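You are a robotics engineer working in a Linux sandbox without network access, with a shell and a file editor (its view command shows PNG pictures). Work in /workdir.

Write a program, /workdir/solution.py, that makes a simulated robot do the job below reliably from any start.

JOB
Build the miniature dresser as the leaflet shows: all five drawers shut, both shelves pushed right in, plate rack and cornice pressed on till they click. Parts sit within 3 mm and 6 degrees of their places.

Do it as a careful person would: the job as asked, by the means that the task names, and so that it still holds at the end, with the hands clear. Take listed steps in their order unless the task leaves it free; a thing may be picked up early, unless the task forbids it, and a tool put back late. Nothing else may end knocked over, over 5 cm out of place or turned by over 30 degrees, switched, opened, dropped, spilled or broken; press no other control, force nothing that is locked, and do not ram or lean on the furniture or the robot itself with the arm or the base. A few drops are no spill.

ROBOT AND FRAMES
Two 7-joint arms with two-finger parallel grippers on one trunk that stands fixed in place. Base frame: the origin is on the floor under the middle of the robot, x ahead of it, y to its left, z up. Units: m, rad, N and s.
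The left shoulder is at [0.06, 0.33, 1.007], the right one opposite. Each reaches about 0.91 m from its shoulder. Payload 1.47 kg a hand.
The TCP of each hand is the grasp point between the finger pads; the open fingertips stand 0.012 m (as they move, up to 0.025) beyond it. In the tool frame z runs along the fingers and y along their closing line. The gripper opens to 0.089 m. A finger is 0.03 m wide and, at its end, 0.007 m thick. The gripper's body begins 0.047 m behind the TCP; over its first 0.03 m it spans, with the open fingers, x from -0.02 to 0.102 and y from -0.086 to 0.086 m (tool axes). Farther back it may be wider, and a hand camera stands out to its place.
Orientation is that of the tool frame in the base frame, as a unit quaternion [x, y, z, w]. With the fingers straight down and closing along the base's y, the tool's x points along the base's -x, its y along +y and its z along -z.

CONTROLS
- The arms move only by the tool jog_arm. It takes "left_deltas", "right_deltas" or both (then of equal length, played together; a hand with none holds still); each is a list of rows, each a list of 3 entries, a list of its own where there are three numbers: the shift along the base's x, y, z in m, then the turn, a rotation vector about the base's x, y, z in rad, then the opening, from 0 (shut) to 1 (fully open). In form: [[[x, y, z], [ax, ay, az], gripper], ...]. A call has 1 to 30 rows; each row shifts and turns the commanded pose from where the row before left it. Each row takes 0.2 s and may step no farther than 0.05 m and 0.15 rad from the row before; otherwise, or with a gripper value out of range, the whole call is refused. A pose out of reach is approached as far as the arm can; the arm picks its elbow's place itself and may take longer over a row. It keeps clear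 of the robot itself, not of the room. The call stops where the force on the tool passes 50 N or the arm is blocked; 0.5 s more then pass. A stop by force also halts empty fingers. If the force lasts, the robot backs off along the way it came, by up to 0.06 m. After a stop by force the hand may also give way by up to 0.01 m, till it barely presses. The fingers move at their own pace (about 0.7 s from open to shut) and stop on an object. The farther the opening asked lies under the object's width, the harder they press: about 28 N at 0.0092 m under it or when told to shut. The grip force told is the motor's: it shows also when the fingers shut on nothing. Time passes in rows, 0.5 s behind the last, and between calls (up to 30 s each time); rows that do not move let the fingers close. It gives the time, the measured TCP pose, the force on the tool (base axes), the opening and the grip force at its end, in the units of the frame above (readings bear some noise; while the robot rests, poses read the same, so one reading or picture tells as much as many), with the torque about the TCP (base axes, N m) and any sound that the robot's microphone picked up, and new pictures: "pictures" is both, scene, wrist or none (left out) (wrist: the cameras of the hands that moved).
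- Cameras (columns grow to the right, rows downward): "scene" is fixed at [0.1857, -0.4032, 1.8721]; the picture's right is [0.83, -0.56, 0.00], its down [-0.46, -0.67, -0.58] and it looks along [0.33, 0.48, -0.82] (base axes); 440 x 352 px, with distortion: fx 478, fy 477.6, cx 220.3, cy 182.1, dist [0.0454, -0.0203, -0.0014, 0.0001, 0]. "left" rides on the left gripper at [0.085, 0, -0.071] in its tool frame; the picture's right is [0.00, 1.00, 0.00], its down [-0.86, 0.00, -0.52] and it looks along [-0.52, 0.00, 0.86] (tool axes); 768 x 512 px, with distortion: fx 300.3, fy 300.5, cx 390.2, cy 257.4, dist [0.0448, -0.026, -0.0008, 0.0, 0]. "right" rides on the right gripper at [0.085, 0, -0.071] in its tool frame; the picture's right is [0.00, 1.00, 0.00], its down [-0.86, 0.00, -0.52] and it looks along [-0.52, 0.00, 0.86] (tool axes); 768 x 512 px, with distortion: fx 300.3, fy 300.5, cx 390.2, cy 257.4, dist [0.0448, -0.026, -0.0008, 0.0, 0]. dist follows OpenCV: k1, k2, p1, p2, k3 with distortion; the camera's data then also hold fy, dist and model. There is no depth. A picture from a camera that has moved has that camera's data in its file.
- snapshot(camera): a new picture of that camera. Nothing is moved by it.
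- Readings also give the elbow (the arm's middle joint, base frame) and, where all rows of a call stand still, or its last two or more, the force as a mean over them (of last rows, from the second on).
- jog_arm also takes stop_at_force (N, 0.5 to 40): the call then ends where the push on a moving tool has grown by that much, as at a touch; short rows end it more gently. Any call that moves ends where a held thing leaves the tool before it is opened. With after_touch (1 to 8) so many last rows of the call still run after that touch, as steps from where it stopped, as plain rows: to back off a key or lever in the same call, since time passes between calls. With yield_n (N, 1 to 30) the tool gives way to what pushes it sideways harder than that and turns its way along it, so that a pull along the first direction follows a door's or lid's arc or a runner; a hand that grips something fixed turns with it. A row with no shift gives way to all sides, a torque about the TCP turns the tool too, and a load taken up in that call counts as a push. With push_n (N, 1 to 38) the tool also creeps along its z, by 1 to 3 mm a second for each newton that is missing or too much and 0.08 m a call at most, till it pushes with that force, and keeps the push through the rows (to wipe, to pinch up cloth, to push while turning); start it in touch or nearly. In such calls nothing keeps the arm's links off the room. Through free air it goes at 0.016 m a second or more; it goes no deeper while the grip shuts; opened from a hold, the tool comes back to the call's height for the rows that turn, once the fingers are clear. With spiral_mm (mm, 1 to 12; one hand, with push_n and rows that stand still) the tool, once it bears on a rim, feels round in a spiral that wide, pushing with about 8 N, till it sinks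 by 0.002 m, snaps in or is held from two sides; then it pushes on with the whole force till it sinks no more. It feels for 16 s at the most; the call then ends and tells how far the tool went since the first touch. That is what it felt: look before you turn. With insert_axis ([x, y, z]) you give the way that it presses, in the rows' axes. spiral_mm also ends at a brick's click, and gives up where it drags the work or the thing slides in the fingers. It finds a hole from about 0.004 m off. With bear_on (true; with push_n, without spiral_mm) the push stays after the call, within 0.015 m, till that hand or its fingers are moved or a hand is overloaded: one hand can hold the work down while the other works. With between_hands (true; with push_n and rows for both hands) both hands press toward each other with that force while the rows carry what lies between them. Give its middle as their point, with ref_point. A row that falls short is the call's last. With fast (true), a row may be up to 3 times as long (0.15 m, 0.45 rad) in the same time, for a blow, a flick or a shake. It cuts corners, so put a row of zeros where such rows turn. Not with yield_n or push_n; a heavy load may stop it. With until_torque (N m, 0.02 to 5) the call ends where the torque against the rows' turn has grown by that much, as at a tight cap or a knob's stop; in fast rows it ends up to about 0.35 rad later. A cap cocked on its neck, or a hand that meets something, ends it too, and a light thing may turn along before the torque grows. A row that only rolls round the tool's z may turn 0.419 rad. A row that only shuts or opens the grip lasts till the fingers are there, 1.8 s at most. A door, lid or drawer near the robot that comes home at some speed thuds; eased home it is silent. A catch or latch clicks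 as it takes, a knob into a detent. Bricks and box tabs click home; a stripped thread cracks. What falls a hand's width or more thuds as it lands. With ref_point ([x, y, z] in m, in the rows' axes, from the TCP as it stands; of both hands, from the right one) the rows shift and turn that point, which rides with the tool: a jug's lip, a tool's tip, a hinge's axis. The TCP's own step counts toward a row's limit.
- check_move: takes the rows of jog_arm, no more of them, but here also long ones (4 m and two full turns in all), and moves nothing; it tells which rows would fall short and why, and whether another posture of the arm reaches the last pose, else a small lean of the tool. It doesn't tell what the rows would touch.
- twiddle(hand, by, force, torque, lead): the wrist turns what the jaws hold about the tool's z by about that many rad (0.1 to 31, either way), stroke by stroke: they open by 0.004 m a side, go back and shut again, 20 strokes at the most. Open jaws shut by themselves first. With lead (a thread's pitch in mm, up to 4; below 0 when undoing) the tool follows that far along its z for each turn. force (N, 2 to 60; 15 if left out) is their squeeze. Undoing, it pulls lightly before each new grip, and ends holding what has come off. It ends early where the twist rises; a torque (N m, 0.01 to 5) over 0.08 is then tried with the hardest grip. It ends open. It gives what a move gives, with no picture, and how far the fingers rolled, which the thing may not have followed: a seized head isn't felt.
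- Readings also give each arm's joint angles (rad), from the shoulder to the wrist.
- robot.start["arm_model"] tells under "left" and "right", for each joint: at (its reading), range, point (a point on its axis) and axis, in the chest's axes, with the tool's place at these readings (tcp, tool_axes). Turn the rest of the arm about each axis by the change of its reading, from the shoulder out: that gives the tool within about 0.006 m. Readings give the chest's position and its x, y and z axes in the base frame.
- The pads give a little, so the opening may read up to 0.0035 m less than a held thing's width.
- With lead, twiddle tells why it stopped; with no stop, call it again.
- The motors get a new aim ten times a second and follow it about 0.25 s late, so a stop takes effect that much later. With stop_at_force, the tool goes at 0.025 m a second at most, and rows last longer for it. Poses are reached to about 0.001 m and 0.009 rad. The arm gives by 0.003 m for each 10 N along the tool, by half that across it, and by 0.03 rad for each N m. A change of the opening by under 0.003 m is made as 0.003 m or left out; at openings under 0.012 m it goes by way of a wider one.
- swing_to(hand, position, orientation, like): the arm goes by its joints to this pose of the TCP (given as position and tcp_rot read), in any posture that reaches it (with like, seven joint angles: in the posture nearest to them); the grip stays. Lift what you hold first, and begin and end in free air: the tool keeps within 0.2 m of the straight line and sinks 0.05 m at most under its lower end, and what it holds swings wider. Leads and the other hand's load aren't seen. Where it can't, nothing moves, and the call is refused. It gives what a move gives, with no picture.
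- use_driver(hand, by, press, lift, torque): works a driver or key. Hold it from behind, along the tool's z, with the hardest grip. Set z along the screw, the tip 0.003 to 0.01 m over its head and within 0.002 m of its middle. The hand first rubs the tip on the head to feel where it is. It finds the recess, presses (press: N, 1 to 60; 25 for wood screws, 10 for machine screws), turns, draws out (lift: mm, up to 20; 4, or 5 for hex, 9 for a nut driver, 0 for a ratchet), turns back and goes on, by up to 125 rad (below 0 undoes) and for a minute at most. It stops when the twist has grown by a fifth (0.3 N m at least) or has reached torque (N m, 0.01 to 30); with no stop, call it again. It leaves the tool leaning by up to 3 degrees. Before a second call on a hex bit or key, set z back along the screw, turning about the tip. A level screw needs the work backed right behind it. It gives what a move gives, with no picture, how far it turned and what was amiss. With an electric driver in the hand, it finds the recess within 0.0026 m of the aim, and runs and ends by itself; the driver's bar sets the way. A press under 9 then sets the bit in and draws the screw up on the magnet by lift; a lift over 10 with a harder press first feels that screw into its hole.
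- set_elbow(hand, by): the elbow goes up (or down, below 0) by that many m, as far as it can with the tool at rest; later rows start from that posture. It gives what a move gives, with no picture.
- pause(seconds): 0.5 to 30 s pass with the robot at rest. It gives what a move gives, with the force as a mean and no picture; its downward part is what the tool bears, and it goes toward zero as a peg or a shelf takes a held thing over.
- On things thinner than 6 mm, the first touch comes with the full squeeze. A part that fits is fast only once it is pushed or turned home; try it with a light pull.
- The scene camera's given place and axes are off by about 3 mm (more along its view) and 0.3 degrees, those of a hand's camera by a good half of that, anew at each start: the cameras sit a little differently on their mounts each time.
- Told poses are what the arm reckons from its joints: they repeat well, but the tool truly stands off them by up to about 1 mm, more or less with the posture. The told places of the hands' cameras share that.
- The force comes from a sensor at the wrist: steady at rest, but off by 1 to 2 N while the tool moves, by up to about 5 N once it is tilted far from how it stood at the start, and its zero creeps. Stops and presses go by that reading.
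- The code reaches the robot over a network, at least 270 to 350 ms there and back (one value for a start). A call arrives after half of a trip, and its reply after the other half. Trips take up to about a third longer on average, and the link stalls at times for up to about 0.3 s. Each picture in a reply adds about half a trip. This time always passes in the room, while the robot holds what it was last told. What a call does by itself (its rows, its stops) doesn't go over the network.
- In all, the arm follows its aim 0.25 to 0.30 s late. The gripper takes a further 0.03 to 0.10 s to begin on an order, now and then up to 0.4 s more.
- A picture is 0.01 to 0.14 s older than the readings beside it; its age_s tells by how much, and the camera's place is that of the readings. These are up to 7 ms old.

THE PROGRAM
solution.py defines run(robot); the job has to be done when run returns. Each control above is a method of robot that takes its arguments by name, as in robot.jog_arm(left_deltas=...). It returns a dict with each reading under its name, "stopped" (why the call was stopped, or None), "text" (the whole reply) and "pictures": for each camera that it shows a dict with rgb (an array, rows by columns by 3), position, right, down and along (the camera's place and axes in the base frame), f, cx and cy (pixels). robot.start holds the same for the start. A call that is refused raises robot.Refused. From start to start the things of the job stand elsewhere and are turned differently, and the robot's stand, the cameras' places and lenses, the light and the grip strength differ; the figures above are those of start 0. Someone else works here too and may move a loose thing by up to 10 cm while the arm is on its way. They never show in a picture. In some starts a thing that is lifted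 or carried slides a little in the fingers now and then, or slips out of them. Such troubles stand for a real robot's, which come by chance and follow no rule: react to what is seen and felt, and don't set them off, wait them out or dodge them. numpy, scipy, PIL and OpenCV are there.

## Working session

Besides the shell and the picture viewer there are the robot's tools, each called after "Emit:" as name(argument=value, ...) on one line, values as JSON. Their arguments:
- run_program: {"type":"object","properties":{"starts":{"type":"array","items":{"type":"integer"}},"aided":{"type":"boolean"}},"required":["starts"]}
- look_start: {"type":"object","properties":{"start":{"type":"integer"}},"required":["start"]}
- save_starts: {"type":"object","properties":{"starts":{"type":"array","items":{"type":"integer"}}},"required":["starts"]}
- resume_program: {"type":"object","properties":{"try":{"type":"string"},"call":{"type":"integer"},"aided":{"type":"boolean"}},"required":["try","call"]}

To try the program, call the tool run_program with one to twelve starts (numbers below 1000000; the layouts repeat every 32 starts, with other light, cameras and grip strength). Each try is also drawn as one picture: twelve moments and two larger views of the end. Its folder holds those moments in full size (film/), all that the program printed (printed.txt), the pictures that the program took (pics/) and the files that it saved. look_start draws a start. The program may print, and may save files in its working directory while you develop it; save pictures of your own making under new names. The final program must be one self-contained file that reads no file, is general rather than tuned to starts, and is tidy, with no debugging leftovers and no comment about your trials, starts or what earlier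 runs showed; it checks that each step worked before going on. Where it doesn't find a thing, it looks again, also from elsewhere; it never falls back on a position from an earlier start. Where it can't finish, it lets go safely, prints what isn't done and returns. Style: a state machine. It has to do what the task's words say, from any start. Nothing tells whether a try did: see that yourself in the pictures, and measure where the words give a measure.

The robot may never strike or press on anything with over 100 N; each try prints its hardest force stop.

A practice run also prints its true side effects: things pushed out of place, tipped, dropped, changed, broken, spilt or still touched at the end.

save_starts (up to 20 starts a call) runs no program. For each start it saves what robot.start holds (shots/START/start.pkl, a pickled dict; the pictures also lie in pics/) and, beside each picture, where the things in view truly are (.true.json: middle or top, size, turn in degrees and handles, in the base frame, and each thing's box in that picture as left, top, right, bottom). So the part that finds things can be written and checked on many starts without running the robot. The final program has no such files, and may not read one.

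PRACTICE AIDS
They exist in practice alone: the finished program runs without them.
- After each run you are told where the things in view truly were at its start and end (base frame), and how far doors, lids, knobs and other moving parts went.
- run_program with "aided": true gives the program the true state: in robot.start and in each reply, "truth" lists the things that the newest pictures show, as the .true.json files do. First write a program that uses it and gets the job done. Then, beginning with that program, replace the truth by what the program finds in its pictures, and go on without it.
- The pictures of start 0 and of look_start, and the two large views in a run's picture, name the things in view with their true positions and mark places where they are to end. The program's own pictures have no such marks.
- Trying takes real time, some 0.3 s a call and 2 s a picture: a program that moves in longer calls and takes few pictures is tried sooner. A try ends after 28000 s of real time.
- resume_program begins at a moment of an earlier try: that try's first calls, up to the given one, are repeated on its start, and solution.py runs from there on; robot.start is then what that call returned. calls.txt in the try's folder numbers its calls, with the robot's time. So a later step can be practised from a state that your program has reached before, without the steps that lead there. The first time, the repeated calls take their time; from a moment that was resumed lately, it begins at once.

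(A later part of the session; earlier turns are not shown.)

```bash
cd /workdir; cat src/80_choose.py
```

```text
# ---------------------------------------------------------------- choosing grips and places

BACK, LIFT = 0.045, 0.04
WIDER = np.array([6, 10, 16]) * MM
# For each kind, how far out of its slot it is lined up, and how far out it may be let go (mm).
STAND_OFF = {WIDE: 50, SMALL: 50, SHELF: 32, RACK: 12, CORNICE: 12}
LET_GO = {WIDE: (12, 17, 21), SMALL: (12, 17, 21), SHELF: (0, 6), RACK: (0,), CORNICE: (0,)}
# The room that the dresser takes, with what the fingers need about it and in front of it.
ZONE = Blocks.of((-82, 82, -112, 42, 0, 60))
# Where the left hand easily gets at the dresser's front and the right hand at its side.
HANDY = upright(0.61, 0.07, TABLE_TOP, -125 * DEG)


def by_cost(options):
    return sorted(options, key=lambda option: option.cost)


def changed(option, **changes):
    return SimpleNamespace(**{**vars(option), **changes})


def cheapest(options, key, count=1):
    """The options in the order of their costs, but only so many of those that have the same key."""
    met = collections.Counter()
    for option in by_cost(options):
        met[key(option)] += 1
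        if met[key(option)] <= count:
            yield option


def hand_room(obstacles, tools, openings):
    """The gap between the obstacles and the hand, for each tool pose at its opening."""
    room, mm = np.zeros(len(tools)), np.rint(openings / MM).astype(int)
    for opening in np.unique(mm):
        centres, radii = hand_balls(opening)
        room[mm == opening] = obstacles.clearance(placed(tools[mm == opening], centres), radii, 0.008)
    return room


def with_room(options, others, own, least=1.6 * MM):
    """The options in which the closed hand clears the other things all the way, and the open hand the part too.

    Each gets the opening that leaves the most room, and costs the more the less room there is.
    """
    if not options:
        return []
    tools, widths = np.array([option.tool for option in options]), np.array([option.width for option in options])
    room = hand_room(others, tools, widths)
    for end in (0, -1):
        kept = np.flatnonzero(room > least)
        carried = np.reshape([options[i].carried[end] for i in kept], (-1, 4, 4))
        room[kept] = np.minimum(room[kept], hand_room(others, carried, widths[kept]))
    kept = np.flatnonzero(room > least)
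    opened = np.array([np.min([hand_room(others + own, tools[kept] @ shift(z=-back), widths[kept] + more)
                               for back in (0, 0.02, BACK)], 0) for more in WIDER])
    return [changed(options[i], opening=widths[i] + more, cost=options[i].cost + 400 * max(0, 0.006 - free))
            for i, more, free in zip(kept, WIDER[opened.argmax(0)], np.minimum(room[kept], opened.max(0))) if free > least]


def pick_at(grip, tool, width, carried, slant, cost):
    return SimpleNamespace(grip=grip, tool=tool, width=width, carried=carried, slant=slant, cost=cost,
                           tools=[tool @ shift(z=-BACK), tool, *carried])


def scoops(part):
    """Picks for a rack that lies on its face, whose back panel the hand can't take level because of the table.

    The fingers close slantwise over an edge of the panel. As they rise, the rack tips up about its far edge until it lies flat
    between them.
    """
    if part.kind is not RACK or part.T[2, 1] < 0.9:
        return
    for grip in (grip for grip in RACK.grips if grip.width < 4 * MM and abs(grip.T[2, 2]) > 0.3):
        inward = EZ * np.sign(grip.T[2, 2])
        near, far = (np.array([0, y, 48 + along * inward[2]]) * MM for y, along in ((12.5, -48), (-14, 48)))
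        depth = ((apply(grip.T, [(x, 0, tip(grip.width)) for x in (-0.014, 0.014)]) - near) @ inward).max()
        axis = np.cross(EY, inward)

        def slanted(angle):
            width = (grip.width + depth * np.sin(angle)) / np.cos(angle)
            return turned_about(moved(grip.T, EY * (width - grip.width) / 2), near, axis * angle), width
        for angle in np.array([25, 35, 45, 55]) * DEG if 8 * MM < depth < 24 * MM else ():
            tool, width = slanted(angle)
            arc = [part.T @ turned_about(slanted(angle * (1 - share))[0], far, axis * angle * share) for share in (0.33, 0.67, 1)]
            yield pick_at(grip, part.T @ tool, width, [*arc, moved(arc[-1], EZ * LIFT)], (*grip.slant, angle), grip.cost + 2 * angle ** 2)


def leaning(azimuth, slant, roll):
    """The axes of a tool that points down, leaning toward an azimuth, rolled from closing level (degrees)."""
    return (turn(EZ * azimuth * DEG) @ turn(EY * (180 - slant) * DEG) @ turn(EZ * roll * DEG))[:3, :3]


def fingertips(spot, R, way, width):
    """The tool pose, with these axes, in which the fingertips meet a face at a spot as they move along a way."""
    corners = box(-0.014, 0.014, -width / 2 - 0.006, width / 2 + 0.006, tip(width), tip(width)) @ R.T
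    return pose(spot - corners[corners @ way > (corners @ way).max() - 0.5 * MM].mean(0), R)


def meetings(part, first, second, bench):
    """Poses of a part in which the left hand and the right one, at these grips, come from their own sides."""
    a, b = -first[:3, 2], -second[:3, 2]
    own = pose(R=axes(a + b + 1e-3 * first[:3, 0], a - b).T) @ pose(-part.shape.centre)
    spots = itertools.product(bench[0, 3] + np.array([0.1, 0.16]), (-0.15, -0.05, 0.05, 0.15, 0.25), TABLE_TOP + np.array([0.13, 0.19, 0.26]))
    turns = [turn(EZ * yaw * DEG) @ turn(EX * roll * DEG) @ turn(-EY * pitch * DEG)
             for yaw in (-35, 0, 35) for roll in (-35, 0, 35) for pitch in range(0, 360, 30)]
    return np.array([pose(spot) @ T @ own for spot in spots for T in turns])


class Chooser(Observer):
    """Chooses where things go, and by which hand and grip.

    An aim holds the poses through which a part goes to where it is let go. A pick and a drop are a grip with the
    tool's poses for taking the part and for following an aim.
    """

    def __init__(self, robot):
        super().__init__(robot)
        self.keep_clear, self.crowded, self.bad_sites = Blocks(), None, []

    def picks(self, part, skip=()):
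        options = [pick_at(grip, tool, grip.width, [moved(tool, EZ * LIFT)], grip.slant, grip.cost + 0.5 * (1 + tool[2, 2]))
                   for grip in part.kind.grips for tool in [part.T @ grip.T] if tool[2, 2] < 0.1]
        options = with_room([*options, *scoops(part)], self.room + self.blocks_of([part, *skip]), part.kind.blocks.at(part.T))
        return [changed(option, cost=option.cost + 1.5 * part.failed.count(option.slant)) for option in options]

    def drops(self, part, aims, grips, least=1.6 * MM):
        found, others = [], self.room + self.blocks_of([part])
        for number, aim in enumerate(aims):
            options = []
            for grip in grips:
                tools = [T @ grip.T for T in aim.poses]
                if tools[-1][2, 2] < 0.2:
                    options.append(SimpleNamespace(grip=grip, aim=aim, tool=tools[-1], width=grip.width, carried=tools[:-1],
                                                   slant=(grip.slant, number), cost=aim.cost + aim.dislike(grip.T),
                                                   tools=[*tools, tools[-1] @ shift(z=-BACK)]))
            found += with_room(options, others, part.kind.blocks.at(aim.poses[-1]), least)
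        return list(cheapest(found, lambda drop: id(drop.grip)))

    def reachable(self, hand, options, skip):
        """The options that an arm can follow, with its strain added to their costs. One of each slant is tried."""
        planner = self.planner(hand, skip=skip)
        strain = {option.slant: planner.postures(option.tools)[2].min(initial=np.inf) for option in cheapest(options, lambda o: o.slant)}
        return [changed(option, hand=hand, cost=option.cost + strain[option.slant]) for option in options if strain[option.slant] < np.inf]

    def with_way(self, option, part):
        """The option with the arm's way through it, or None."""
        way = self.planner(option.hand, skip=[part]).best(option.tools)
        return way and changed(option, way=way, cost=option.cost + 0.3 * way.cost)

    def holds(self, part, skip=()):
        """The picks that are within reach; for a part that is held, the one that it is held by."""
        if part.hand:
            grip = SimpleNamespace(T=inv(part.T), width=part.pinched, slant=None, cost=0.0)
            return [SimpleNamespace(grip=grip, hand=self.holder(part), slant=None, cost=0.0, opening=part.pinched + WIDER[1])]
        picks = self.picks(part, skip)
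        return [pick for hand in self.hands for pick in self.reachable(hand, picks, [part, *skip])]

    def direct(self, part, holds, aims):
        """The best move of a part to one of the aims by one hand, or None."""
        moves = []
        for hand in self.hands:
            own = {id(hold.grip): hold for hold in cheapest((hold for hold in holds if hold.hand is hand), lambda hold: id(hold.grip))}
            drops = self.drops(part, aims, [hold.grip for hold in own.values()], (0.4 if part.hand else 1.6) * MM)
            moves += [SimpleNamespace(pick=own[id(drop.grip)], drop=drop, meeting=None, cost=own[id(drop.grip)].cost + drop.cost)
                      for drop in self.reachable(hand, drops, [part])]
        tried = (self.worked_out(part, move) for move in cheapest(moves, lambda move: (move.pick.hand, move.pick.slant)))
        return min(itertools.islice(filter(None, tried), 5), key=lambda move: move.cost, default=None)

    def worked_out(self, part, move):
        """The move with the arms' ways, or None."""
        pick, drop = move.pick if part.hand else self.with_way(move.pick, part), self.with_way(move.drop, part)
        return pick and drop and changed(move, pick=pick, drop=drop, cost=move.cost + pick.cost - move.pick.cost + drop.cost - move.drop.cost)

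    def relayed(self, part, holds, aims):
        """The best move of a part to one of the aims in which one hand gives it to the other, or None."""
        def place(option):
            return (option.slant, *np.rint(option.grip.T[:3, 3] / 0.015))

        drops, moves = self.drops(part, aims, part.kind.grips), []
        for giver in self.hands:
            gives = list(cheapest((hold for hold in holds if hold.hand is giver), place))
            takes = list(cheapest(self.reachable(self.rig.other(giver), drops, [part]), place)) if gives else []
            if takes:
                moves += self.pairs(part, gives, takes)
        for move in itertools.islice(cheapest(moves, lambda move: (move.pick.slant, move.drop.grip.slant)), 20):
            move = self.worked_out(part, move)
            meeting = move and self.meeting(part, move)
            if meeting:
                return changed(move, meeting=meeting)
        return None

    def pairs(self, part, gives, takes):
        """Moves made of a pick and a drop whose hands fit on the part together."""
        A, B = (np.array([option.grip.T for option in side]) for side in (gives, takes))
        tips, bodies = (np.linalg.norm(placed(A, [EZ * z]) - placed(B, [EZ * z])[:, 0], axis=2) for z in (0.01, -0.12))
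        cost = np.add.outer([give.cost for give in gives], [take.cost + take.grip.cost for take in takes]) + 20 * np.maximum(0, 0.2 - bodies)
        cost[(tips < 0.25 * part.shape.half.max() + 0.015) | (bodies < 0.13)] = np.inf
        moves = []
        for i in np.argsort(cost.min(1))[:60]:
            give = gives[i]
            giver = sum((hand_shape(width).at(A[i] @ shift(z=-back), 1 * MM) for width, back in (
                (give.grip.width, 0), (give.grip.width + WIDER[1], 0), (give.grip.width + WIDER[1], BACK))), Blocks())
            options = [SimpleNamespace(drop=takes[j], pick=give, tool=B[j], width=takes[j].grip.width, carried=[B[j]], cost=cost[i, j])
                       for j in np.argsort(cost[i])[:200 if len(gives) < 5 else 25] if cost[i, j] < np.inf]
            moves += with_room(options, giver, part.kind.blocks)
        return moves

    def meeting(self, part, move):
        """The ways of the giving and the taking arm to where they meet, or None."""
        (giver, give), (taker, take) = sides = [(option.hand, option.grip) for option in (move.pick, move.drop)]
        poses = meetings(part, *(grip.T for _, grip in sorted(sides, key=lambda side: side[0].name)), self.bench.T)
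        cost = 8 * (poses[:, 2, 3] - TABLE_TOP) + 0.5 * (1 - poses[:, 2, 2])
        for hand, grip in sides:
            tools = poses @ grip.T
            arm = tools[:, :3, 3] - 0.27 * tools[:, :3, 2] - hand.arm.shoulder
            length = np.linalg.norm(arm, axis=1)
            cost += ((length - 0.5) / 0.12) ** 2 + 1 - (arm * tools[:, :3, 2]).sum(1) / length + 3 * np.maximum(0, tools[:, 2, 2])
        poses, obstacles, found = poses[np.argsort(cost)[:400]], self.room + self.blocks_of([part]), []
        for (centres, radii), T in ((part.kind.balls, np.eye(4)), *((hand_balls(round(grip.width / MM) + 10), grip.T @ shift(z=-back))
                                                                  for _, grip in sides for back in (0, BACK))):
            poses = poses[obstacles.clearance(placed(poses @ T, centres), radii, 0.03) > 0.022]
        for T in poses[:60]:
            first = self.planner(giver, skip=[part], mate=Blocks()).best([T @ give.T, T @ give.T @ shift(z=-BACK)])
            mate = first and giver.blocks(first.first) + giver.blocks(first.last)
            second = first and self.planner(taker, skip=[part], mate=mate).best([T @ take.T @ shift(z=-BACK), T @ take.T], move.drop.way.first)
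            if second:
                found.append(SimpleNamespace(giving=first, taking=second, cost=first.cost + second.cost + 8 * T[2, 3]))
            if len(found) == 8:
                break
        return min(found, key=lambda meeting: meeting.cost, default=None)

    def slot_aims(self, slot):
        def dislike(grip):
            behind = apply(grip, MOUNT[:3, 3])[1] > -0.015
            return 1 + grip[2, 2] + 20 * abs(grip[0, 3]) if slot.pressed else 1.5 * behind + 3 * max(0, 0.4 - grip[1, 2])

        start = STAND_OFF[slot.kind] * MM
        hover = moved(slot.out(start + 0.02), EZ * (0.0 if slot.kind is SHELF else 0.02))
        return [SimpleNamespace(poses=[self.dresser.T @ T for T in (hover, slot.out(start), slot.out(left * MM))],
                                slot=slot, left=left * MM, cost=left / 12, dislike=dislike) for left in LET_GO[slot.kind]]

    def table_aim(self, T, cost=0.0):
        return SimpleNamespace(poses=[moved(T, EZ * LIFT), T], slot=None, cost=cost, dislike=lambda grip: 0.0)

    def spot_aims(self, part, site):
        """Aims at free places on the table. The first ones leave the part turned most nearly as it is needed."""
        rests = part.kind.rests[1 if part.kind is RACK else 0:]
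        grid = list(itertools.product(np.arange(0.08, 0.28, 0.035), np.arange(-0.55, -0.07, 0.035)))
        points = part.shape.centre + part.shape.half * np.array(list(itertools.product((-1, 0, 1), repeat=3)))
        taken = self.fixtures + self.blocks_of([part]) + self.keep_clear + (Blocks() if part is self.dresser else ZONE.at(site))
        aims = []
        for rest, yaw in itertools.product(rests, np.arange(-90, 270, 45) * DEG):
            poses = np.array([self.bench.T @ upright(x, y, 0, yaw) @ rest for x, y in grid])
            spots = placed(poses, points)
            room = np.where(self.over_table(spots, 0.025).all(1), taken.clearance(spots, np.zeros(len(points)), 0.07), 0)
            cost = (40 * (0.07 - room) + 4 * np.linalg.norm(poses[:, :2, 3] - HANDY[:2, 3], axis=1) + 0.5 * gap(poses[0], site)[1]
                    + 3 * (1 - rest[2, 2]) + 2 * rest[2, 1])
            aims += [self.table_aim(poses[i], cost[i]) for i in np.argsort(cost)[:2] if room[i] > 0.018]
        return by_cost(aims)

    def blockers(self, zone):
        """The loose parts that lie in a zone."""
        return [part for part in self.others(self.dresser) if not part.hand and not self.slot_of(part)
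                and zone.distance(apply(part.T, part.kind.balls[0])).min(initial=1) < 4 * MM]

    def clear_way_to(self, part):
        """Marks the room that a hand needs to take a part, so that its neighbours get moved out of it."""
        holds = by_cost(self.holds(part, self.others(part)))[:300]
        if not holds:
            self.lose(part)
            raise Trouble(f"no hand can take the {part.kind.name}")
        crowding = hand_room(self.blocks_of([part]), np.array([pick.tool for pick in holds]), np.array([pick.opening for pick in holds]))
        pick = holds[np.argmin([pick.cost for pick in holds] - 100 * crowding)]
        self.keep_clear, self.crowded = sum((hand_shape(pick.opening).at(T, 0.008) for T in pick.tools), Blocks()), part

    def site(self):
        """The best pose for the dresser; its own one if that is good enough."""
        dresser = self.dresser
        poses = [upright(x, y, self.bench.T[2, 3], yaw) for x in np.arange(0.56, 0.7, 0.015) for y in np.arange(0.0, 0.3, 0.02)
                 for yaw in np.arange(-145, -104, 10) * DEG]
        standing = not dresser.hand and dresser.T[2, 2] > 0.998 and abs(dresser.T[2, 3] - self.bench.T[2, 3]) < 3 * MM
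        poses = np.array(poses + [dresser.T] * bool(standing))
        away = inv(HANDY) @ poses
        cost = (np.hypot(away[:, 0, 3], away[:, 1, 3]) / 0.045) ** 2 + (np.arctan2(away[:, 1, 0], away[:, 0, 0]) / (12 * DEG)) ** 2
        cost[-1] -= standing * (2 + 3 * len(self.filled))
        inside = np.array(list(itertools.product(np.linspace(-0.075, 0.075, 7), np.linspace(-0.105, 0.035, 7), [0.012])))
        spots = placed(poses, inside)
        cost += 100 * (self.fixtures.clearance(spots, np.zeros(len(inside))) < 0.004)
        cost += 100 * (self.keep_clear.clearance(placed(poses, dresser.kind.balls[0][::4]), dresser.kind.balls[1][::4]) < 0.008)
        cost += 100 * ~self.over_table(placed(poses, [(-0.045, -0.075, 0), (0.045, -0.075, 0)]), 0).all(1)
        for T in self.bad_sites:
            cost += 30 * (np.linalg.norm(poses[:, :3, 3] - T[:3, 3], axis=1) < 0.03)
        for part in self.others(dresser):
            if not part.hand and not self.slot_of(part):
                room = part.kind.bulk.at(part.T).clearance(spots, np.zeros(len(inside)), 0.1)
                cost += (10 if part.kind is RACK else 3) * ((room < 0.012) + np.maximum(0, 1 - room / (0.1 if part.kind is RACK else 0.04)) / 2)
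        return poses[cost.argmin()]

    def slot_of(self, part):
        """The open slot that a part is in, if it is in one."""
        for slot in SLOTS:
            if self.dresser and slot.kind is part.kind and slot not in self.filled:
                left, aside, angle = self.misfit(part, slot)
                if -4 * MM < left < slot.free - 2 * MM and aside < 4 * MM and angle < 10 * DEG:
                    return slot
        return None

    def misfit(self, part, slot):
        """How far out of a slot a part is, how far aside from its way, and by what angle it is turned."""
        T = inv(self.dresser.T) @ self.where(part)
        off = apply(T, slot.nose) - apply(slot.seat, slot.nose)
        left = -off @ slot.way
        return left.max(), np.linalg.norm(off + np.outer(left, slot.way), axis=1).max(), gap(T, slot.seat)[1]

    def best_touch(self, hands, options, way, run_up, skip, mate=None):
        """The best way to bring the fingertips along a way to a spot, or None.

        An option is a cost, the spot, the tool's axes and its opening, all in the dresser's frame.
        """
        offsets = [EZ * up - way * back for up, back in ((0.01, run_up + 0.025), (0, run_up + 0.008), (0, 0))]
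        touches = [SimpleNamespace(tools=[self.dresser.T @ moved(T, by) for by in offsets], opening=width, cost=cost, slant=R.tobytes())
                   for cost, spot, R, width in options for T in [fingertips(spot, R, way, width)]]
        tools, openings = np.array([touch.tools for touch in touches]), np.array([touch.opening for touch in touches])
        found = []
        for hand in hands:
            planner = self.planner(hand, skip=skip, mate=mate)
            room = np.min([hand_room(planner.obstacles, tools[:, i], openings) + allowed for i, allowed in enumerate((0, 0, 0.004))], 0)
            free = (changed(touch, cost=touch.cost + 150 * max(0, 0.008 - gap)) for touch, gap in zip(touches, room) if gap > 1 * MM)
            ways = ((touch, planner.best(touch.tools)) for touch in cheapest(free, lambda touch: touch.slant, 2))
            found += itertools.islice((changed(touch, hand=hand, way=way, cost=touch.cost + 0.5 * way.cost) for touch, way in ways if way), 10)
        return min(found, key=lambda touch: touch.cost, default=None)

    def push(self, part, slot, aside):
        """The best way to push a part home with the fingertips, so far aside from its middle; or None."""
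        top, left = slot.kind.shape.high[2], max(0, self.misfit(part, slot)[0])
        if slot.pressed:
            options = [(slant / 10, apply(slot.seat, (aside, 0, top)), leaning(azimuth, slant, roll), 0.018)
                       for azimuth in (0, 180) for slant in (0, 10, 20, 30, 40) for roll in (0, 180)]
        else:
            options = [(abs(slant - 45) / 10, apply(slot.seat, (aside, 0, min(0.6 * top, top - 7 * MM))), leaning(90, slant, roll), 0.014)
                       for slant in (30, 45, 60) for roll in (0, 180)]
        return self.best_touch([hand for hand in self.hands if not self.load(hand)], options, slot.way, left, [part])

    def taken_by(self, drop):
        """The room that an arm takes along a drop."""
        return sum((hand_shape(drop.opening).at(T) for T in drop.tools), drop.hand.blocks(drop.way.first) + drop.hand.blocks(drop.way.last))

    def brace(self, drop):
        """The best way for the other hand to hold the dresser down during a drop; or None.

        On the base the shut fingers bear anywhere; on the open top of the rack, one on the rail and one on the panel.
        """
        top, middle = self.dresser.shape.high[2], drop.aim.slot.seat[0, 3]
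        if top > BASE.shape.high[2] + 0.01:
            y, width, turns = 0.0095, 0.018, list(itertools.product((0, 180), (0, 15, 30, 45, 60), (0, 180)))
        else:
            y, width, turns = 0.008, 0.004, list(itertools.product(range(-30, 211, 30), (20, 35, 50, 62), (0, 90, 180, 270)))
        options = [(slant / 40 + 20 * abs(x - middle), np.array([x, y, top]), leaning(azimuth, slant, roll), width)
                   for azimuth, slant, roll in turns for x in (-0.04, -0.02, 0, 0.02, 0.04)]
        return self.best_touch([self.rig.other(drop.hand)], options, -EZ, 0, [], self.taken_by(drop).at(np.eye(4), 3 * MM))
```

```bash
cd /workdir; cat src/90_run.py; cat dev/trace.py dev/go.sh dev/mock.py dev/t_knob.py dev/vw.py
```

```text
# ---------------------------------------------------------------- the state machine

State = enum.Enum("State", "ORIENT SURVEY PLAN FETCH DELIVER SEAT CHECK REVIEW RECOVER GIVE_UP DONE")


class Builder(Handler):
    """Each state is a method that does one step and gives the next state. Any trouble leads to RECOVER."""

    def __init__(self, robot):
        super().__init__(robot)
        self.part = self.slot = None
        self.searches = self.reviews = 0
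        self.steps, self.pushes = collections.Counter(), collections.Counter()

    def run(self):
        state = State.ORIENT
        while state is not State.DONE:
            self.steps[self.slot] += 1
            if self.steps[self.slot] > 90:
                state = State.GIVE_UP
            try:
                state = getattr(self, "on_" + state.name.lower())()
            except Trouble as trouble:
                print(f"{state.name}: {trouble}")
                state = State.DONE if state is State.GIVE_UP else State.RECOVER

    def on_orient(self):
        """Finds the table; if the first pictures don't show it, from a little aside."""
        if self.find_table(self.rig.robot.start["pictures"]):
            return State.SURVEY
        for step in (0.04, -0.08, 0.04):
            for hand in self.hands:
                self.jog(hand, [moved(hand.T, (0.02, step, 0))])
            pictures = {}
            for camera in ("scene", "left", "right"):
                self.rig.call("snapshot", camera=camera)
                pictures.update(self.rig.reply["pictures"])
            if self.find_table(pictures):
                return State.SURVEY
        return State.GIVE_UP

    def on_survey(self):
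        """Looks for the missing parts: first where they were last, then all over the table."""
        if self.gone:
            self.look_around(self.gone.pop())
        else:
            self.searches += 1
            self.survey((0, 35, -35)[self.searches % 3 - 1 if self.searches > 1 else 0])
        return State.PLAN

    def on_plan(self):
        """Picks the part to move next: what is held, what is in the way, the dresser, or the leaflet's next part."""
        self.slot = slot = next((slot for slot in SLOTS if slot not in self.filled), None)
        if not any(self.missing(kind) for kind in KIT):
            self.searches, self.gone = 0, []
        elif self.searches < 3:
            return State.SURVEY
        if self.dresser and slot is None:
            return State.REVIEW
        parts = [part for part in self.parts if slot and part.kind is slot.kind]
        if not self.dresser or not parts:
            return State.GIVE_UP
        self.part = next((part for part in self.parts if part.hand), None)
        if self.part:
            return State.DELIVER
        self.part = next((part for part in self.parts if self.slot_of(part)), None)
        if self.part:
            self.slot = self.slot_of(self.part)
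            return State.CHECK
        return State.FETCH

    def aims_for(self, part, site):
        """The aims that would finish with a part for now, or none if it only has to be put aside."""
        if part is self.dresser:
            return [] if self.blockers(ZONE.at(site)) else [self.table_aim(site)]
        ready = np.array_equal(site, self.dresser.T) and not set(self.blockers(ZONE.at(site))) - {part}
        return self.slot_aims(self.slot) if ready and part.kind is self.slot.kind else []

    def move_for(self, part, site):
        """The best move of a part: to its aim, if need be by way of the other hand, else to a free place."""
        holds, aims = self.holds(part), self.aims_for(part, site)
        if not holds:
            return None
        move = aims and (self.direct(part, holds, aims) or self.relayed(part, holds, aims))
        if move:
            return move
        if aims and part is not self.dresser and not self.reachable_slot(part, aims):
            self.bad_sites.append(self.dresser.T)
        spots = self.spot_aims(part, site)
        moves = itertools.chain((self.direct(part, holds, [aim]) for aim in spots[:40]), (self.relayed(part, holds, [aim]) for aim in spots[:6]))
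        return next(filter(None, moves), None)

    def reachable_slot(self, part, aims):
        drops = self.drops(part, aims, part.kind.grips)
        return any(self.reachable(hand, drops, [part]) for hand in self.hands)

    def on_fetch(self):
        site = self.site()
        wanted = [part for part in self.parts if part.kind is self.slot.kind]
        wanted.sort(key=lambda part: gap(part.T, site)[0] + 0.1 * len(part.failed) - part.T[2, 2])
        crowd = [part for part in self.blockers(self.keep_clear) if part is not self.crowded]
        parts = crowd or self.blockers(ZONE.at(site)) or (wanted if np.array_equal(site, self.dresser.T) else [self.dresser])
        for self.part in parts:
            move = self.move_for(self.part, site)
            if move:
                if not self.take(self.part, move.pick):
                    return State.PLAN
                if self.part is self.crowded:
                    self.keep_clear, self.crowded = Blocks(), None
                return State.DELIVER
        self.clear_way_to(parts[0])
        return State.PLAN

    def on_deliver(self):
        """Takes the held part one step on: to the other hand, onto the table or into its slot."""
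        part = self.part
        self.check(self.holder(part))
        move = self.move_for(part, self.site())
        if not move:
            raise Trouble(f"there is no way on with the {part.kind.name}")
        if move.meeting:
            self.hand_over(part, move)
        elif not move.drop.aim.slot:
            self.set_down(part, move.drop)
        elif self.mount(part, move.drop):
            return State.CHECK if self.slot.kind is SHELF else State.SEAT
        return State.PLAN

    def on_seat(self):
        slot = self.slot
        tries = self.pushes[slot]
        self.pushes[slot] += 1
        aside = (0, -0.04, 0.04)[tries % 3] if slot.kind.shape.half[0] > 0.05 else 0
        push = self.push(self.part, slot, aside)
        if not push:
            raise Trouble(f"the {slot.name} can't be reached for a push")
        self.seat(slot, push, min(38, PRESS + 3 * tries))
        self.part.T = self.dresser.T @ slot.seat
        return State.CHECK

    def on_check(self):
        """A part counts as in place when it shows right home and, if it is to click, has been pressed until it did."""
        slot = self.slot
        home = self.check_slot(self.part, slot) < HOME
        if not home or (slot.pressed and slot not in self.clicked and self.pushes[slot] < 3):
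            return State.SEAT
        self.parts.remove(self.part)
        self.set_filled(self.filled + [slot])
        self.ghosts.clear()
        return State.PLAN

    def on_review(self):
        """Looks at every part once more, and clears the hands."""
        self.reviews += 1
        if self.reviews < 4:
            for slot in SLOTS:
                self.set_filled([other for other in self.filled if other is not slot])
                part = Part(slot.kind, self.dresser.T @ slot.seat)
                self.parts.append(part)
                if self.check_slot(part, slot) > 1.5 * HOME:
                    return State.PLAN
                self.parts.remove(part)
                self.set_filled(self.filled + [slot])
        for hand in self.hands:
            self.park(hand)
        print("The dresser is built.")
        return State.DONE

    def on_recover(self):
        """Backs the hands out of tight places."""
        for hand in self.hands:
            if not self.load(hand) and hand.asked == 0:
                self.rig.grip(hand, hand.width + WIDER[1])
        for hand in reversed(list(self.ways_out)):
            self.leave(hand)
        return State.PLAN if self.bench else State.GIVE_UP

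    def on_give_up(self):
        print("Not done:", ", ".join(slot.name for slot in SLOTS if slot not in self.filled) or "the last check")
        for part in [part for part in self.parts if part.hand]:
            hand = self.holder(part)
            holds = self.holds(part)
            move = next(filter(None, (self.direct(part, holds, [aim]) for aim in self.spot_aims(part, HANDY))), None)
            if move:
                self.travel(hand, move.drop.way)
            self.touch(hand, moved(hand.T, EZ * (TABLE_TOP - 2 * MM - apply(self.where(part), part.kind.corners)[:, 2].min())), 4, 0.005)
            self.let_go(hand, part, part.pinched + WIDER[1])
        for hand in self.parking:
            self.park(hand)
        return State.DONE


def run(robot):
    Builder(robot).run()


import pickle,time,traceback,base64,os
np.set_printoptions(precision=2,suppress=True,linewidth=200)
_T0=time.process_time(); _N=[0]; _W=[None]; _log=open('log.txt','w')
def log(*a): print(*a,file=_log,flush=True)
def _p(T): return '(%.3f %.3f %.3f y%.0f t%.0f)'%(*T[:3,3],heading(T[:,0])/DEG,np.arccos(np.clip(T[2,2],-1,1))/DEG)
def _d(A,B): o=offset(A,B); return '[%.1f %.1f %.1f|%.1f %.1f %.1f]'%(*(o[:3]/MM),*(o[3:]/DEG))
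def _wrap(cls,name,after=None,before=None):
    f=getattr(cls,name)
    def g(self,*a,**k):
        b=before(self,*a,**k) if before else None
        r=f(self,*a,**k)
        if after: after(self,r,b,*a,**k)
        return r
    setattr(cls,name,g)
_calls=[0]
def _call(self,r,b,control,**k):
    _calls[0]+=1; t=self.reply['text']
    extra={x:v for x,v in self.reply.items() if 'sound' in x or 'hear' in x}
    snd=[l for l in t.split('\n') if any(w in l for w in('click','thud','sound','hear','crack'))]
    if r or snd or extra: log('    call',_calls[0],control,'STOP' if r else '',(r or '')[:0 if 'as much as was asked' in (r or '') else 200],snd,extra,[(h.force.round(1).tolist(),round(h.width/MM,1)) for h in self.hands])
_wrap(Rig,'call',_call)
_init=View.__init__
def _i(self,picture,*a,**k): _init(self,picture,*a,**k); self.picture=picture
View.__init__=_i
_last=[None]
def _flush():
    if _last[0]:
        n,v=_last[0]; w=_W[0]
        pic={k:x for k,x in v.picture.items() if k!='rgb'}; pic['jpg']=cv2.imencode('.png',np.asarray(v.picture['rgb']))[1]
        pickle.dump(dict(pic=pic,camera=v.camera,tools=v.tools,screens=v.screens.rows,table=v.table,state=_state(w)),open(f'v{n:03d}.pkl','wb')); _last[0]=None
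def _state(w): return dict(parts=[(p.plain.name,p.T,p.hand,p.pinched,p.facing,p.twin) for p in w.parts],filled=[SLOTS.index(s) for s in w.filled],bench=w.bench.T,leaflet=w.leaflet.T,
    mounts=[h.mount for h in w.hands],tints=[h.tints for h in w.hands],asked=[h.asked for h in w.hands],q=[h.q for h in w.hands],T=[h.T for h in w.hands],width=[h.width for h in w.hands],
    parking=[w.parking[h] for h in w.hands],clicked=[SLOTS.index(s) for s in w.clicked],gone=w.gone,model=_W[1],calls=_calls[0])
def _snap(self,r,b,hand): _N[0]+=1; _last[0]=(_N[0],r); r.n=_N[0]
_wrap(Observer,'snap',_snap,lambda s,h:_flush())
_wrap(Observer,'track',lambda s,r,b,part,view:log('    track v%d'%view.n,part.kind.name,part.hand or '',r,_d(b,part.T),'r%.2f'%rating(part,[view],s.others(part))),lambda s,part,*a:part.T)
_wrap(Observer,'weigh_facing',lambda s,r,b,part,views:(b<3*DECIDED) and log('    facing',part.kind.name,round(b),'->',round(part.facing),'TURNED' if r else ''),lambda s,part,*a:part.facing)
_wrap(Observer,'find',lambda s,r,b,*a:log('    found',[(p.kind.name,_p(p.T@pose(p.shape.centre)),round(p.facing)) for p in s.parts if p not in b]),lambda s,*a:list(s.parts))
_wrap(Mover,'lose',None,lambda s,p:log('    LOSE',p.kind.name,_p(s.where(p)),'v',_N[0]))
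def _mis(s,part,slot): return _d(s.dresser.T@slot.seat,s.where(part))+' left %.1f aside %.1f ang %.1f'%tuple(np.array(s.misfit(part,slot))/(MM,MM,DEG))
_wrap(Handler,'measure',lambda s,r,b,part,hands:log('    measure v%d'%_N[0],len(hands),_mis(s,part,s.slot),'dresser',_d(b,s.dresser.T)),lambda s,*a:s.dresser.T)
_wrap(Handler,'gauge',lambda s,r,b,part,slot,view:log('    gauge v%d'%view.n,slot.name,r,_mis(s,part,slot),'r%.2f'%rating(part,[view],s.others(part))))
def _tell(m):
    if not m: return 'NONE'
    p,d=m.pick,m.drop; f=lambda s:'-' if s is None else ','.join('%g'%round(x,2) for x in s)
    s='%s c%.1f pick %s g%s o%.0f'%(p.hand.name[0],m.cost,f(p.slant),(p.grip.T[:3,3]*1000).round(),p.opening*1000)
    if m.meeting: s+=' -> %s %s g%s at %s'%(d.hand.name[0],f(d.grip.slant),(d.grip.T[:3,3]*1000).round(),m.meeting.giving.tools[0][:3,3])
    return s+(' slot left %.0f'%(d.aim.left*1000) if d.aim.slot else ' table '+_p(d.aim.poses[-1]))+' o%.0f'%(d.opening*1000)
_wrap(Builder,'move_for',lambda s,r,b,part,site:log('    move',part.kind.name,_tell(r)))
_wrap(Chooser,'best_touch',lambda s,r,b,*a:log('    tips',r and (r.hand.name,round(float(r.cost),1),(inv(s.dresser.T)@r.tools[-1])[:3,2:].T*[[1],[1000]]) and '%s c%.1f %s %s'%(r.hand.name,r.cost,(inv(s.dresser.T)@r.tools[-1])[:3,2],(inv(s.dresser.T)@r.tools[-1])[:3,3]/MM)))
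_wrap(Handler,'hold_down',lambda s,r,b,hand,*a:log('    held',r,hand.force))
_wrap(Handler,'close',lambda s,r,b,hand,lo,hi,name:log('    closed %.1f (%.1f..%.1f)'%(hand.width/MM,lo/MM,hi/MM),hand.force))
_wrap(Mover,'touch',lambda s,r,b,hand,T,force,*a:log('    touch',force,r,'moved %.1f short %.1f'%(gap(b,hand.T)[0]/MM,gap(T,hand.T)[0]/MM),hand.force),lambda s,hand,*a:hand.T)
_count=collections.Counter()
for _s in State:
    def _b(s,name=_s.name):
        _count[name]+=1
        log('%s %s call %d t=%s cpu %.0f'%(name,s.slot and s.slot.name,_calls[0],s.rig.reply.get('time'),time.process_time()-_T0))
        if s.bench and name in('PLAN','DELIVER','SEAT','CHECK'): pickle.dump(_state(s),open('s%04d.pkl'%_calls[0],'wb'))
        if len(s.filled)>=STOP_AT or sum(_count.values())>MAX_STEPS: raise SystemExit
    if _s is not State.DONE: _wrap(Builder,'on_'+_s.name.lower(),None,_b)
_tinit=Trouble.__init__
def _ti(self,m): _tinit(self,m); log('  TROUBLE',m,'call',_calls[0],'v',_N[0])
Trouble.__init__=_ti
KINDS={k.name:k for k in KIT}
def restore(w,d):
    w.parking=dict(zip(w.hands,d['parking'])); w.furnish(d['bench'],d['leaflet'])
    for h,m,t,a in zip(w.hands,d['mounts'],d['tints'],d['asked']): h.mount,h.tints,h.asked=m,t,a
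    for n,T,hand,pi,fa,tw in d['parts']:
        p=Part(KINDS[n],T); p.hand,p.pinched,p.facing,p.twin=hand,pi,fa,tw; w.parts.append(p)
    w.filled=[SLOTS[i] for i in d['filled']]; w.clicked={SLOTS[i] for i in d['clicked']}; w.gone=d['gone']; _calls[0]=d['calls']
    if w.dresser: w.set_filled(w.filled)
STOP_AT,MAX_STEPS,RESUME,SKIP=99,250,None,0
def run(robot):
    d=RESUME and pickle.loads(base64.b64decode(RESUME))
    if d:
        st=dict(robot.start); st.update(d['model'])
        for n,T,q,wd in zip(('left','right'),d['T'],d['q'],d['width']):
            for k,v in (('position',T[:3,3]),('tcp_rot',Rotation.from_matrix(T[:3,:3]).as_quat()),('joint angles',q),('gripper_width',wd),('ft_force',np.zeros(3))): st.setdefault(n+'_'+k,v)
        robot.start.update(st)
    w=Builder(robot); _W[:]=[w,{k:robot.start[k] for k in('arm_model','chest position')}]
    if d:
        restore(w,d); w.on_orient=lambda:State.PLAN
    try: w.run()
    except SystemExit: pass
    except Exception: traceback.print_exc(file=_log); print(traceback.format_exc()[-700:])
    _flush(); print('filled',len(w.filled),'cpu %.0f'%(time.process_time()-_T0),'calls',_calls[0],'views',_N[0])
#!/bin/bash
# go.sh [resume pickle or -] [python settings] : builds the traced program
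cd /workdir; : > /tmp/set.py
if [ -n "$1" ] && [ "$1" != - ]; then echo "RESUME='$(base64 -w0 $1)'" >> /tmp/set.py; fi
echo "$2" >> /tmp/set.py
dev/build.sh dev/trace.py /tmp/set.py
exec(open('/workdir/dev/core.py').read())
import os
KN={'dresser base':BASE,'wide dresser drawer':WIDE,'small dresser drawer':SMALL,'plate rack':RACK,'dresser shelf':SHELF,'dresser cornice':CORNICE}
class Fake:
    def __init__(s,n): s.start=pickle.load(open(f'/workdir/shots/{int(n)%32}/start.pkl','rb'))
def truth_of(n):
    T={}
    for f in glob.glob(f'/workdir/shots/{n}/**/*.true.json',recursive=True):
        d=json.load(open(f)); d=d['things'] if isinstance(d,dict) else d
        for t in d: T[(t['name'],tuple(t['centre']))]=t
    return list(T.values())
def true_pose(t):
    k=KN[t['name']]; T=upright(*t['centre'],t['yaw']*DEG)
    if t['tilt']>45: T=T@turn(EX*(90 if t['tilt']>80 else -t['tilt'])*DEG)
    return T@pose(-k.shape.centre)
def world(n,cls=None):
    r=Fake(n); w=(cls or Chooser)(r); f=f'/workdir/dev/bench_{n}.pkl'
    if os.path.exists(f): b=pickle.load(open(f,'rb'))
    else: w.find_table(r.start['pictures']); b=w.bench.T; b=upright(round((b[0,3]-.48)/.05)*.05+.48,round((b[1,3]-.56)/.05)*.05+.56,.73,0); pickle.dump(b,open(f,'wb'))
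    f=f'/workdir/dev/found_{n}.pkl'
    w.furnish(b,pickle.load(open(f,'rb'))['leaflet'] if os.path.exists(f) else b@LEAFLET_NEAR)
    w.parts=[Part(KN[t['name']],true_pose(t)) for t in truth_of(n) if t['name'] in KN]
    for p in w.parts: w.settle(p) if p.kind is not RACK else 0
    return w
def tell(m):
    if not m: return 'NONE'
    p,d=m.pick,m.drop
    s='%s c%.1f pick%s g%s o%.0f'%(p.hand.name[0],m.cost,np.round(np.array(p.slant,float),2).tolist(),(p.grip.T[:3,3]*1000).round().tolist(),p.opening*1000)
    if m.meeting: s+=' -> %s %s g%s at %s c%.1f'%(d.hand.name[0],np.round(np.array(d.grip.slant,float),2).tolist(),(d.grip.T[:3,3]*1000).round().tolist(),m.meeting.giving.tools[0][:3,3].round(2),m.meeting.cost)
    return s+' left %.0f o%.0f'%(getattr(d.aim,'left',0)*1000,d.opening*1000)
if __name__=='__main__':
    only=[KN[k] for k in KN if len(sys.argv)>2 and sys.argv[2] in k]
    for n in eval(sys.argv[1]):
        w=world(n); site=w.site(); bl=w.blockers(ZONE.at(site))
        print(n,len(w.parts),'site',site[:2,3].round(3),round(heading(site[:,0])/DEG),[p.kind.name for p in bl],flush=True)
        for p in bl:
            t=time.time(); H=w.holds(p); m=next(filter(None,(w.direct(p,H,[a]) for a in w.spot_aims(p,site))),None)
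            print('   aside',p.kind.name,tell(m),'%.0fs'%(time.time()-t))
            if m: p.T=m.drop.aim.poses[-1]
        if not only or BASE in only:
            t=time.time(); print('   base',tell(w.direct(w.dresser,w.holds(w.dresser),[w.table_aim(site)])),'%.0fs'%(time.time()-t))
        w.dresser.T=site
        for slot in SLOTS:
            p=min((p for p in w.parts if p.kind is slot.kind),key=lambda p:gap(p.T,site)[0],default=None)
            if p is None: print('   no',slot.name); continue
            if not only or slot.kind in only:
                t=time.time(); H=w.holds(p); t1=time.time(); A=w.slot_aims(slot); m=w.direct(p,H,A) or w.relayed(p,H,A)
                p.T=site@slot.out(m.drop.aim.left if m else 0); pu=w.push(p,slot,0); d=m.drop; br=not slot.pressed and w.brace(d)
                print('  ',slot.name,len(H),tell(m),'push',pu and (pu.hand.name[0],round(float(pu.cost),1)),'brace',br and (round(float(br.cost),1),(inv(site)@br.tools[-1])[:3,2].round(1).tolist(),round((inv(site)@br.tools[-1])[0,3]*1000)),'%.0f+%.0fs'%(t1-t,time.time()-t1),flush=True)
            w.parts.remove(p); w.set_filled(w.filled+[slot])
exec(open('/workdir/dev/vw.py').read().split("if __name__")[0])
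exec(open('/workdir/dev/mock.py').read().split("exec(open('/workdir/dev/core.py').read())")[1].split("if __name__")[0])
def knob_marks(part,view,others):
    """for both ends: contrast and the knob's size in px; nan if hidden"""
    out=[]; h=part.shape.high[2]/2; T=part.pose_in(view); eye=view.camera[:3,3]
    for M in (T,T@turned_about(np.eye(4),part.kind.middle,EZ*np.pi)):
        body=Thing(part.shape,M)
        spots=np.array([(x,y,h/MM+z) for x in (-1.5,-.75,0,.75,1.5) for y in (-5.5,-4.5,-3.5) for z in (-1.5,0,1.5)])*MM
        side=np.array([(s*MM,0,0) for s in (-6.5,6.5)])
        P=np.array([apply(M,spots),*(apply(M,spots+s) for s in side)])
        back=inv(M); ok=view.shows(P.reshape(-1,3),others).reshape(3,-1).all(0)
        ok&=~Blocks(part.kind.blocks.rows[:-1]).hides(apply(back,eye),spots)
        if ok.mean()<0.6: out.append((np.nan,0,0,0)); continue
        C=np.log(np.array([view.colours(p[ok]) for p in P])+6)
        d=np.linalg.norm(C[0]-(C[1]+C[2])/2,axis=1)-np.linalg.norm(C[1]-C[2],axis=1)/2
        warm=(C[...,0]-C[...,2]); wd=warm[0]-np.maximum(warm[1],warm[2])
        ray=unit(apply(back,eye)-spots.mean(0))
        out.append((np.percentile(d,80),np.percentile(wd,80),5.8*MM*view.focus[0]/np.linalg.norm(P[0].mean(0)-eye),abs(ray[0])))
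    return out
if __name__=='__main__':
  rows=[]
  for s in (0,1,2,3,5,6):
    tr=[t for t in truth_of(s) if 'drawer' in t['name']]
    for f in sorted(glob.glob(f'/workdir/runs/016_start{s}/v*.pkl')):
        n=int(f[-7:-4]); v,parts,st=load_view(f'16/{s}',n)
        if n<7: parts=load_view(f'16/{s}',7)[1]
        for p in parts:
            if p.kind not in (WIDE,SMALL): continue
            c=apply(p.pose_in(v),p.shape.centre); lab=0
            if not p.hand:
                m=[t for t in tr if np.linalg.norm(np.array(t['centre'])-c)<0.012]
                if not m: continue
                lab=1 if abs(wrap(m[0]['yaw']*DEG-heading(p.T[:,0])))<1 else -1
                if not v.shows(apply(p.T,p.shape.corners())).mean()>0.4: continue
                refine([p],[v],[lying(p,2,1.5)],parts)
            for e,r in enumerate(knob_marks(p,v,[o for o in parts if o is not p])):
                if not np.isnan(r[0]): rows.append((s,n,lab*(1-2*e),e,*r))
  R=np.array(rows); np.save('/tmp/knob.npy',R)
  import matplotlib
# vw.py RUN n1 n2 ... [-f full] [-n no overlay] [-k kind substring] : sheet of traced views with the believed parts drawn in
exec(open('/workdir/dev/core.py').read())
KINDS={k.name:k for k in KIT}
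def load_view(run,n):
    d=pickle.load(open(glob.glob('/workdir/runs/%03d_start%s'%(int(run.split('/')[0]),(run+'/*').split('/')[1]))[0]+f'/v{int(n):03d}.pkl','rb'))
    pic=dict(d['pic']); pic['rgb']=cv2.imdecode(pic['jpg'],1)
    v=View(pic,d['camera'],d['tools'],Blocks(d['screens'])); v.table=d['table']; v.n=int(n)
    st=d['state']; parts=[]
    for nm,T,hand,pi,fa,tw in st['parts']:
        p=Part(KINDS[nm],T); p.hand,p.pinched,p.facing,p.twin=hand,pi,fa,tw
        if p.kind is BASE:
            p.kind=functools.reduce(lambda k,i:k.joined(SLOTS[i].kind,SLOTS[i].seat),st['filled'],BASE); p.shape=p.kind.shape
        parts.append(p)
    return v,parts,st
if __name__=='__main__':
    a=sys.argv[1:]; full='-f' in a; raw='-n' in a; kind=a[a.index('-k')+1].split(',') if '-k' in a else None
    ns=[x for x in a[1:] if x.isdigit()]; ims=[]
    size=(760,480) if len(ns)<=4 else (506,330)
    for n in ns:
        v,parts,st=load_view(a[0],n)
        sel=[p for p in parts if not kind or any(k in p.kind.name or k==p.hand for k in kind)]
        sel=[p for p in sel if len(Trace(p,v,[],50).uv)]
        if raw or not sel:
            im=cv2.resize(np.clip(v.image,0,255).astype(np.uint8),size)[::-1,::-1].copy()
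        else: im=overlay(v,sel,size,full=full,others=[p for p in parts if p not in sel],gamma=0.8)
        cv2.putText(im,n,(5,20),0,0.7,(255,255,0),2); ims.append(im)
    sheet(ims,1 if len(ns)==1 else 2 if len(ns)<=4 else 3)
```

View /workdir/start0/pics/000_scene.png

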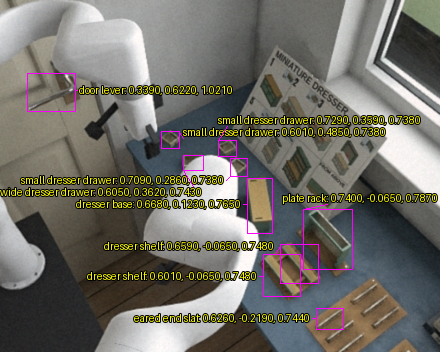

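```bash
cd /workdir; ls runs/016_start1 | grep -v '^[vs][0-9]' ; cat runs/016_start1/printed.txt | cut -c1-200 | tail -30; sed -n 1,60p runs/016_start5/log.txt | cut -c1-220
```

```text
calls.txt
film
film.png
log.txt
pics
printed.txt
solution.py
DELIVER: the dresser has moved
DELIVER: the right wide drawer has missed its place
DELIVER: the right wide drawer has missed its place
DELIVER: the left small drawer has missed its place
DELIVER: the left small drawer has missed its place
DELIVER: the left small drawer has missed its place
DELIVER: the left small drawer has missed its place
DELIVER: the left small drawer has missed its place
DELIVER: the left small drawer has missed its place
DELIVER: the left small drawer has missed its place
DELIVER: the left small drawer has missed its place
DELIVER: the left small drawer has missed its place
DELIVER: the right arm was stopped (stopped in row 5 (right hand): the held thing left the tool; the commanded pose is now the measured )
DELIVER: the plate rack has missed its place
SEAT: the left arm was stopped (stopped in row 3 (left hand): the held thing left the tool; the commanded pose is now the measured o)
SEAT: the left arm was stopped (stopped in row 4 (left hand): the held thing left the tool; the commanded pose is now the measured o)
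DELIVER: the left arm has no free way
DELIVER: the upper shelf has missed its place
RECOVER: the left arm was stopped (stopped in row 3 (right hand): the held thing left the tool; the commanded pose is now the measured )
DELIVER: there is no way on with the shelf
DELIVER: there is no way on with the shelf
DELIVER: there is no way on with the shelf
filled 7 cpu 381 calls 661 views 165
ORIENT None call 0 t=0.0 cpu 0
SURVEY None call 0 t=0.0 cpu 1
  TROUBLE the left arm has no free way call 6 v 3
RECOVER None call 6 t=None cpu 4
PLAN None call 6 t=None cpu 4
SURVEY left wide drawer call 6 t=None cpu 4
    facing wide drawer 0 -> 3 
    facing small drawer 0 -> 40 
    facing small drawer 0 -> 54 
    facing small drawer 0 -> 3 TURNED
    facing cornice 0 -> 86 
    facing plate rack 0 -> 417 
    facing wide drawer 0 -> 47 
    facing base 0 -> 376 
    facing shelf 0 -> 2726 
    facing shelf 0 -> 1751 
    found [('wide drawer', '(0.552 0.340 0.744 y51 t0)', 3), ('small drawer', '(0.677 0.215 0.739 y-67 t0)', 40), ('small drawer', '(0.672 0.383 0.739 y-108 t0)', 54), ('small drawer', '(0.669 0.291 0.739 y-29 t0)', 3), 
PLAN left wide drawer call 22 t=None cpu 46
FETCH left wide drawer call 22 t=None cpu 46
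    move wide drawer l c4.3 pick 0,58,4.71,0 g[ 0. 20. 30.] o74 table (0.577 0.274 0.731 y-90 t0) o74
    track v11 wide drawer  True [0.3 2.3 -0.6|0.0 -0.1 -0.2] r1.03
    facing wide drawer 47 -> 174 
    track v11 small drawer  True [-0.4 0.4 -0.6|-0.0 -0.1 0.0] r1.18
    closed 57.5 (57.7..57.7) [-0.05  0.16  0.26]
    track v12 wide drawer left True [-0.1 0.2 -0.2|0.2 0.0 -0.0] r0.86
    facing wide drawer 174 -> 307 
DELIVER left wide drawer call 31 t=None cpu 54
    move wide drawer l c3.3 pick - g[ 0. 19. 30.] o68 table (0.577 0.274 0.731 y-90 t0) o74
    track v13 wide drawer left True [-0.2 -0.8 1.1|1.1 -0.2 0.2] r0.95
    facing wide drawer 307 -> 283 
    call 36 jog_arm STOP  [] {} [([0.2, 0.4, 0.5], 57.5), ([0.0, 0.2, 0.0], 88.8)]
    touch 3 True moved 2.4 short 4.2 [0.2 0.4 0.5]
    track v14 wide drawer  True [0.2 2.0 -2.5|0.0 0.0 -0.2] r1.02
    facing wide drawer 283 -> 428 
    track v14 wide drawer  True [1.8 -0.0 -0.7|0.0 -0.1 0.0] r1.19
    track v14 small drawer  True [0.2 1.5 -0.7|0.1 -0.1 0.3] r1.15
    track v14 small drawer  True [0.2 1.2 -0.3|0.1 0.1 -0.0] r1.22
PLAN left wide drawer call 39 t=None cpu 57
FETCH left wide drawer call 39 t=None cpu 57
    move base l c0.6 pick 1,51,4.71,0 g[ 0.  0. 83.] o67 table (0.605 0.080 0.731 y-125 t0) o67
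    track v15 base  True [-0.3 -1.5 -1.2|-0.1 0.2 0.0] r1.25
    closed 50.8 (51.0..51.0) [-0.31 -0.32  1.39]
    track v16 base left True [0.3 -0.5 -0.9|-0.3 0.2 0.1] r1.24
DELIVER left wide drawer call 48 t=None cpu 66
    move base l c0.1 pick - g[-1. -0. 84.] o61 table (0.605 0.080 0.731 y-125 t0) o67
    track v17 base left True [0.1 0.1 -0.0|0.1 -0.0 -0.1] r1.22
    touch 3 False moved 4.6 short 1.8 [-0.3 -0.3  2.2]
    track v18 base  True [-0.7 -0.3 -0.9|-0.3 0.2 0.2] r1.18
PLAN left wide drawer call 56 t=None cpu 68
FETCH left wide drawer call 56 t=None cpu 68
    move wide drawer l c5.6 pick 0,58,4.97,3.14 g[ 0. -4. 33.] o68 slot left 21 o74
    track v19 wide drawer  True [0.2 -0.9 -0.7|-0.1 -0.1 -0.1] r0.95
    track v19 wide drawer  True [-0.8 0.7 -0.6|0.1 0.1 -0.1] r1.22
    track v19 small drawer  True [-0.8 -0.7 -0.9|-0.1 -0.1 0.1] r1.09
    closed 57.5 (57.7..57.7) [-0.31  0.27  0.45]
    track v20 wide drawer left True [0.2 -3.1 0.7|-2.3 -0.2 0.0] r1.00
DELIVER left wide drawer call 66 t=None cpu 72
    move wide drawer l c3.6 pick - g[-0. -2. 32.] o68 slot left 21 o74
    track v21 wide drawer left True [-0.1 0.1 -0.1|0.1 -0.0 -0.1] r1.03
    track v21 base  True [0.9 0.5 -1.2|0.0 -0.1 -0.3] r1.10
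```

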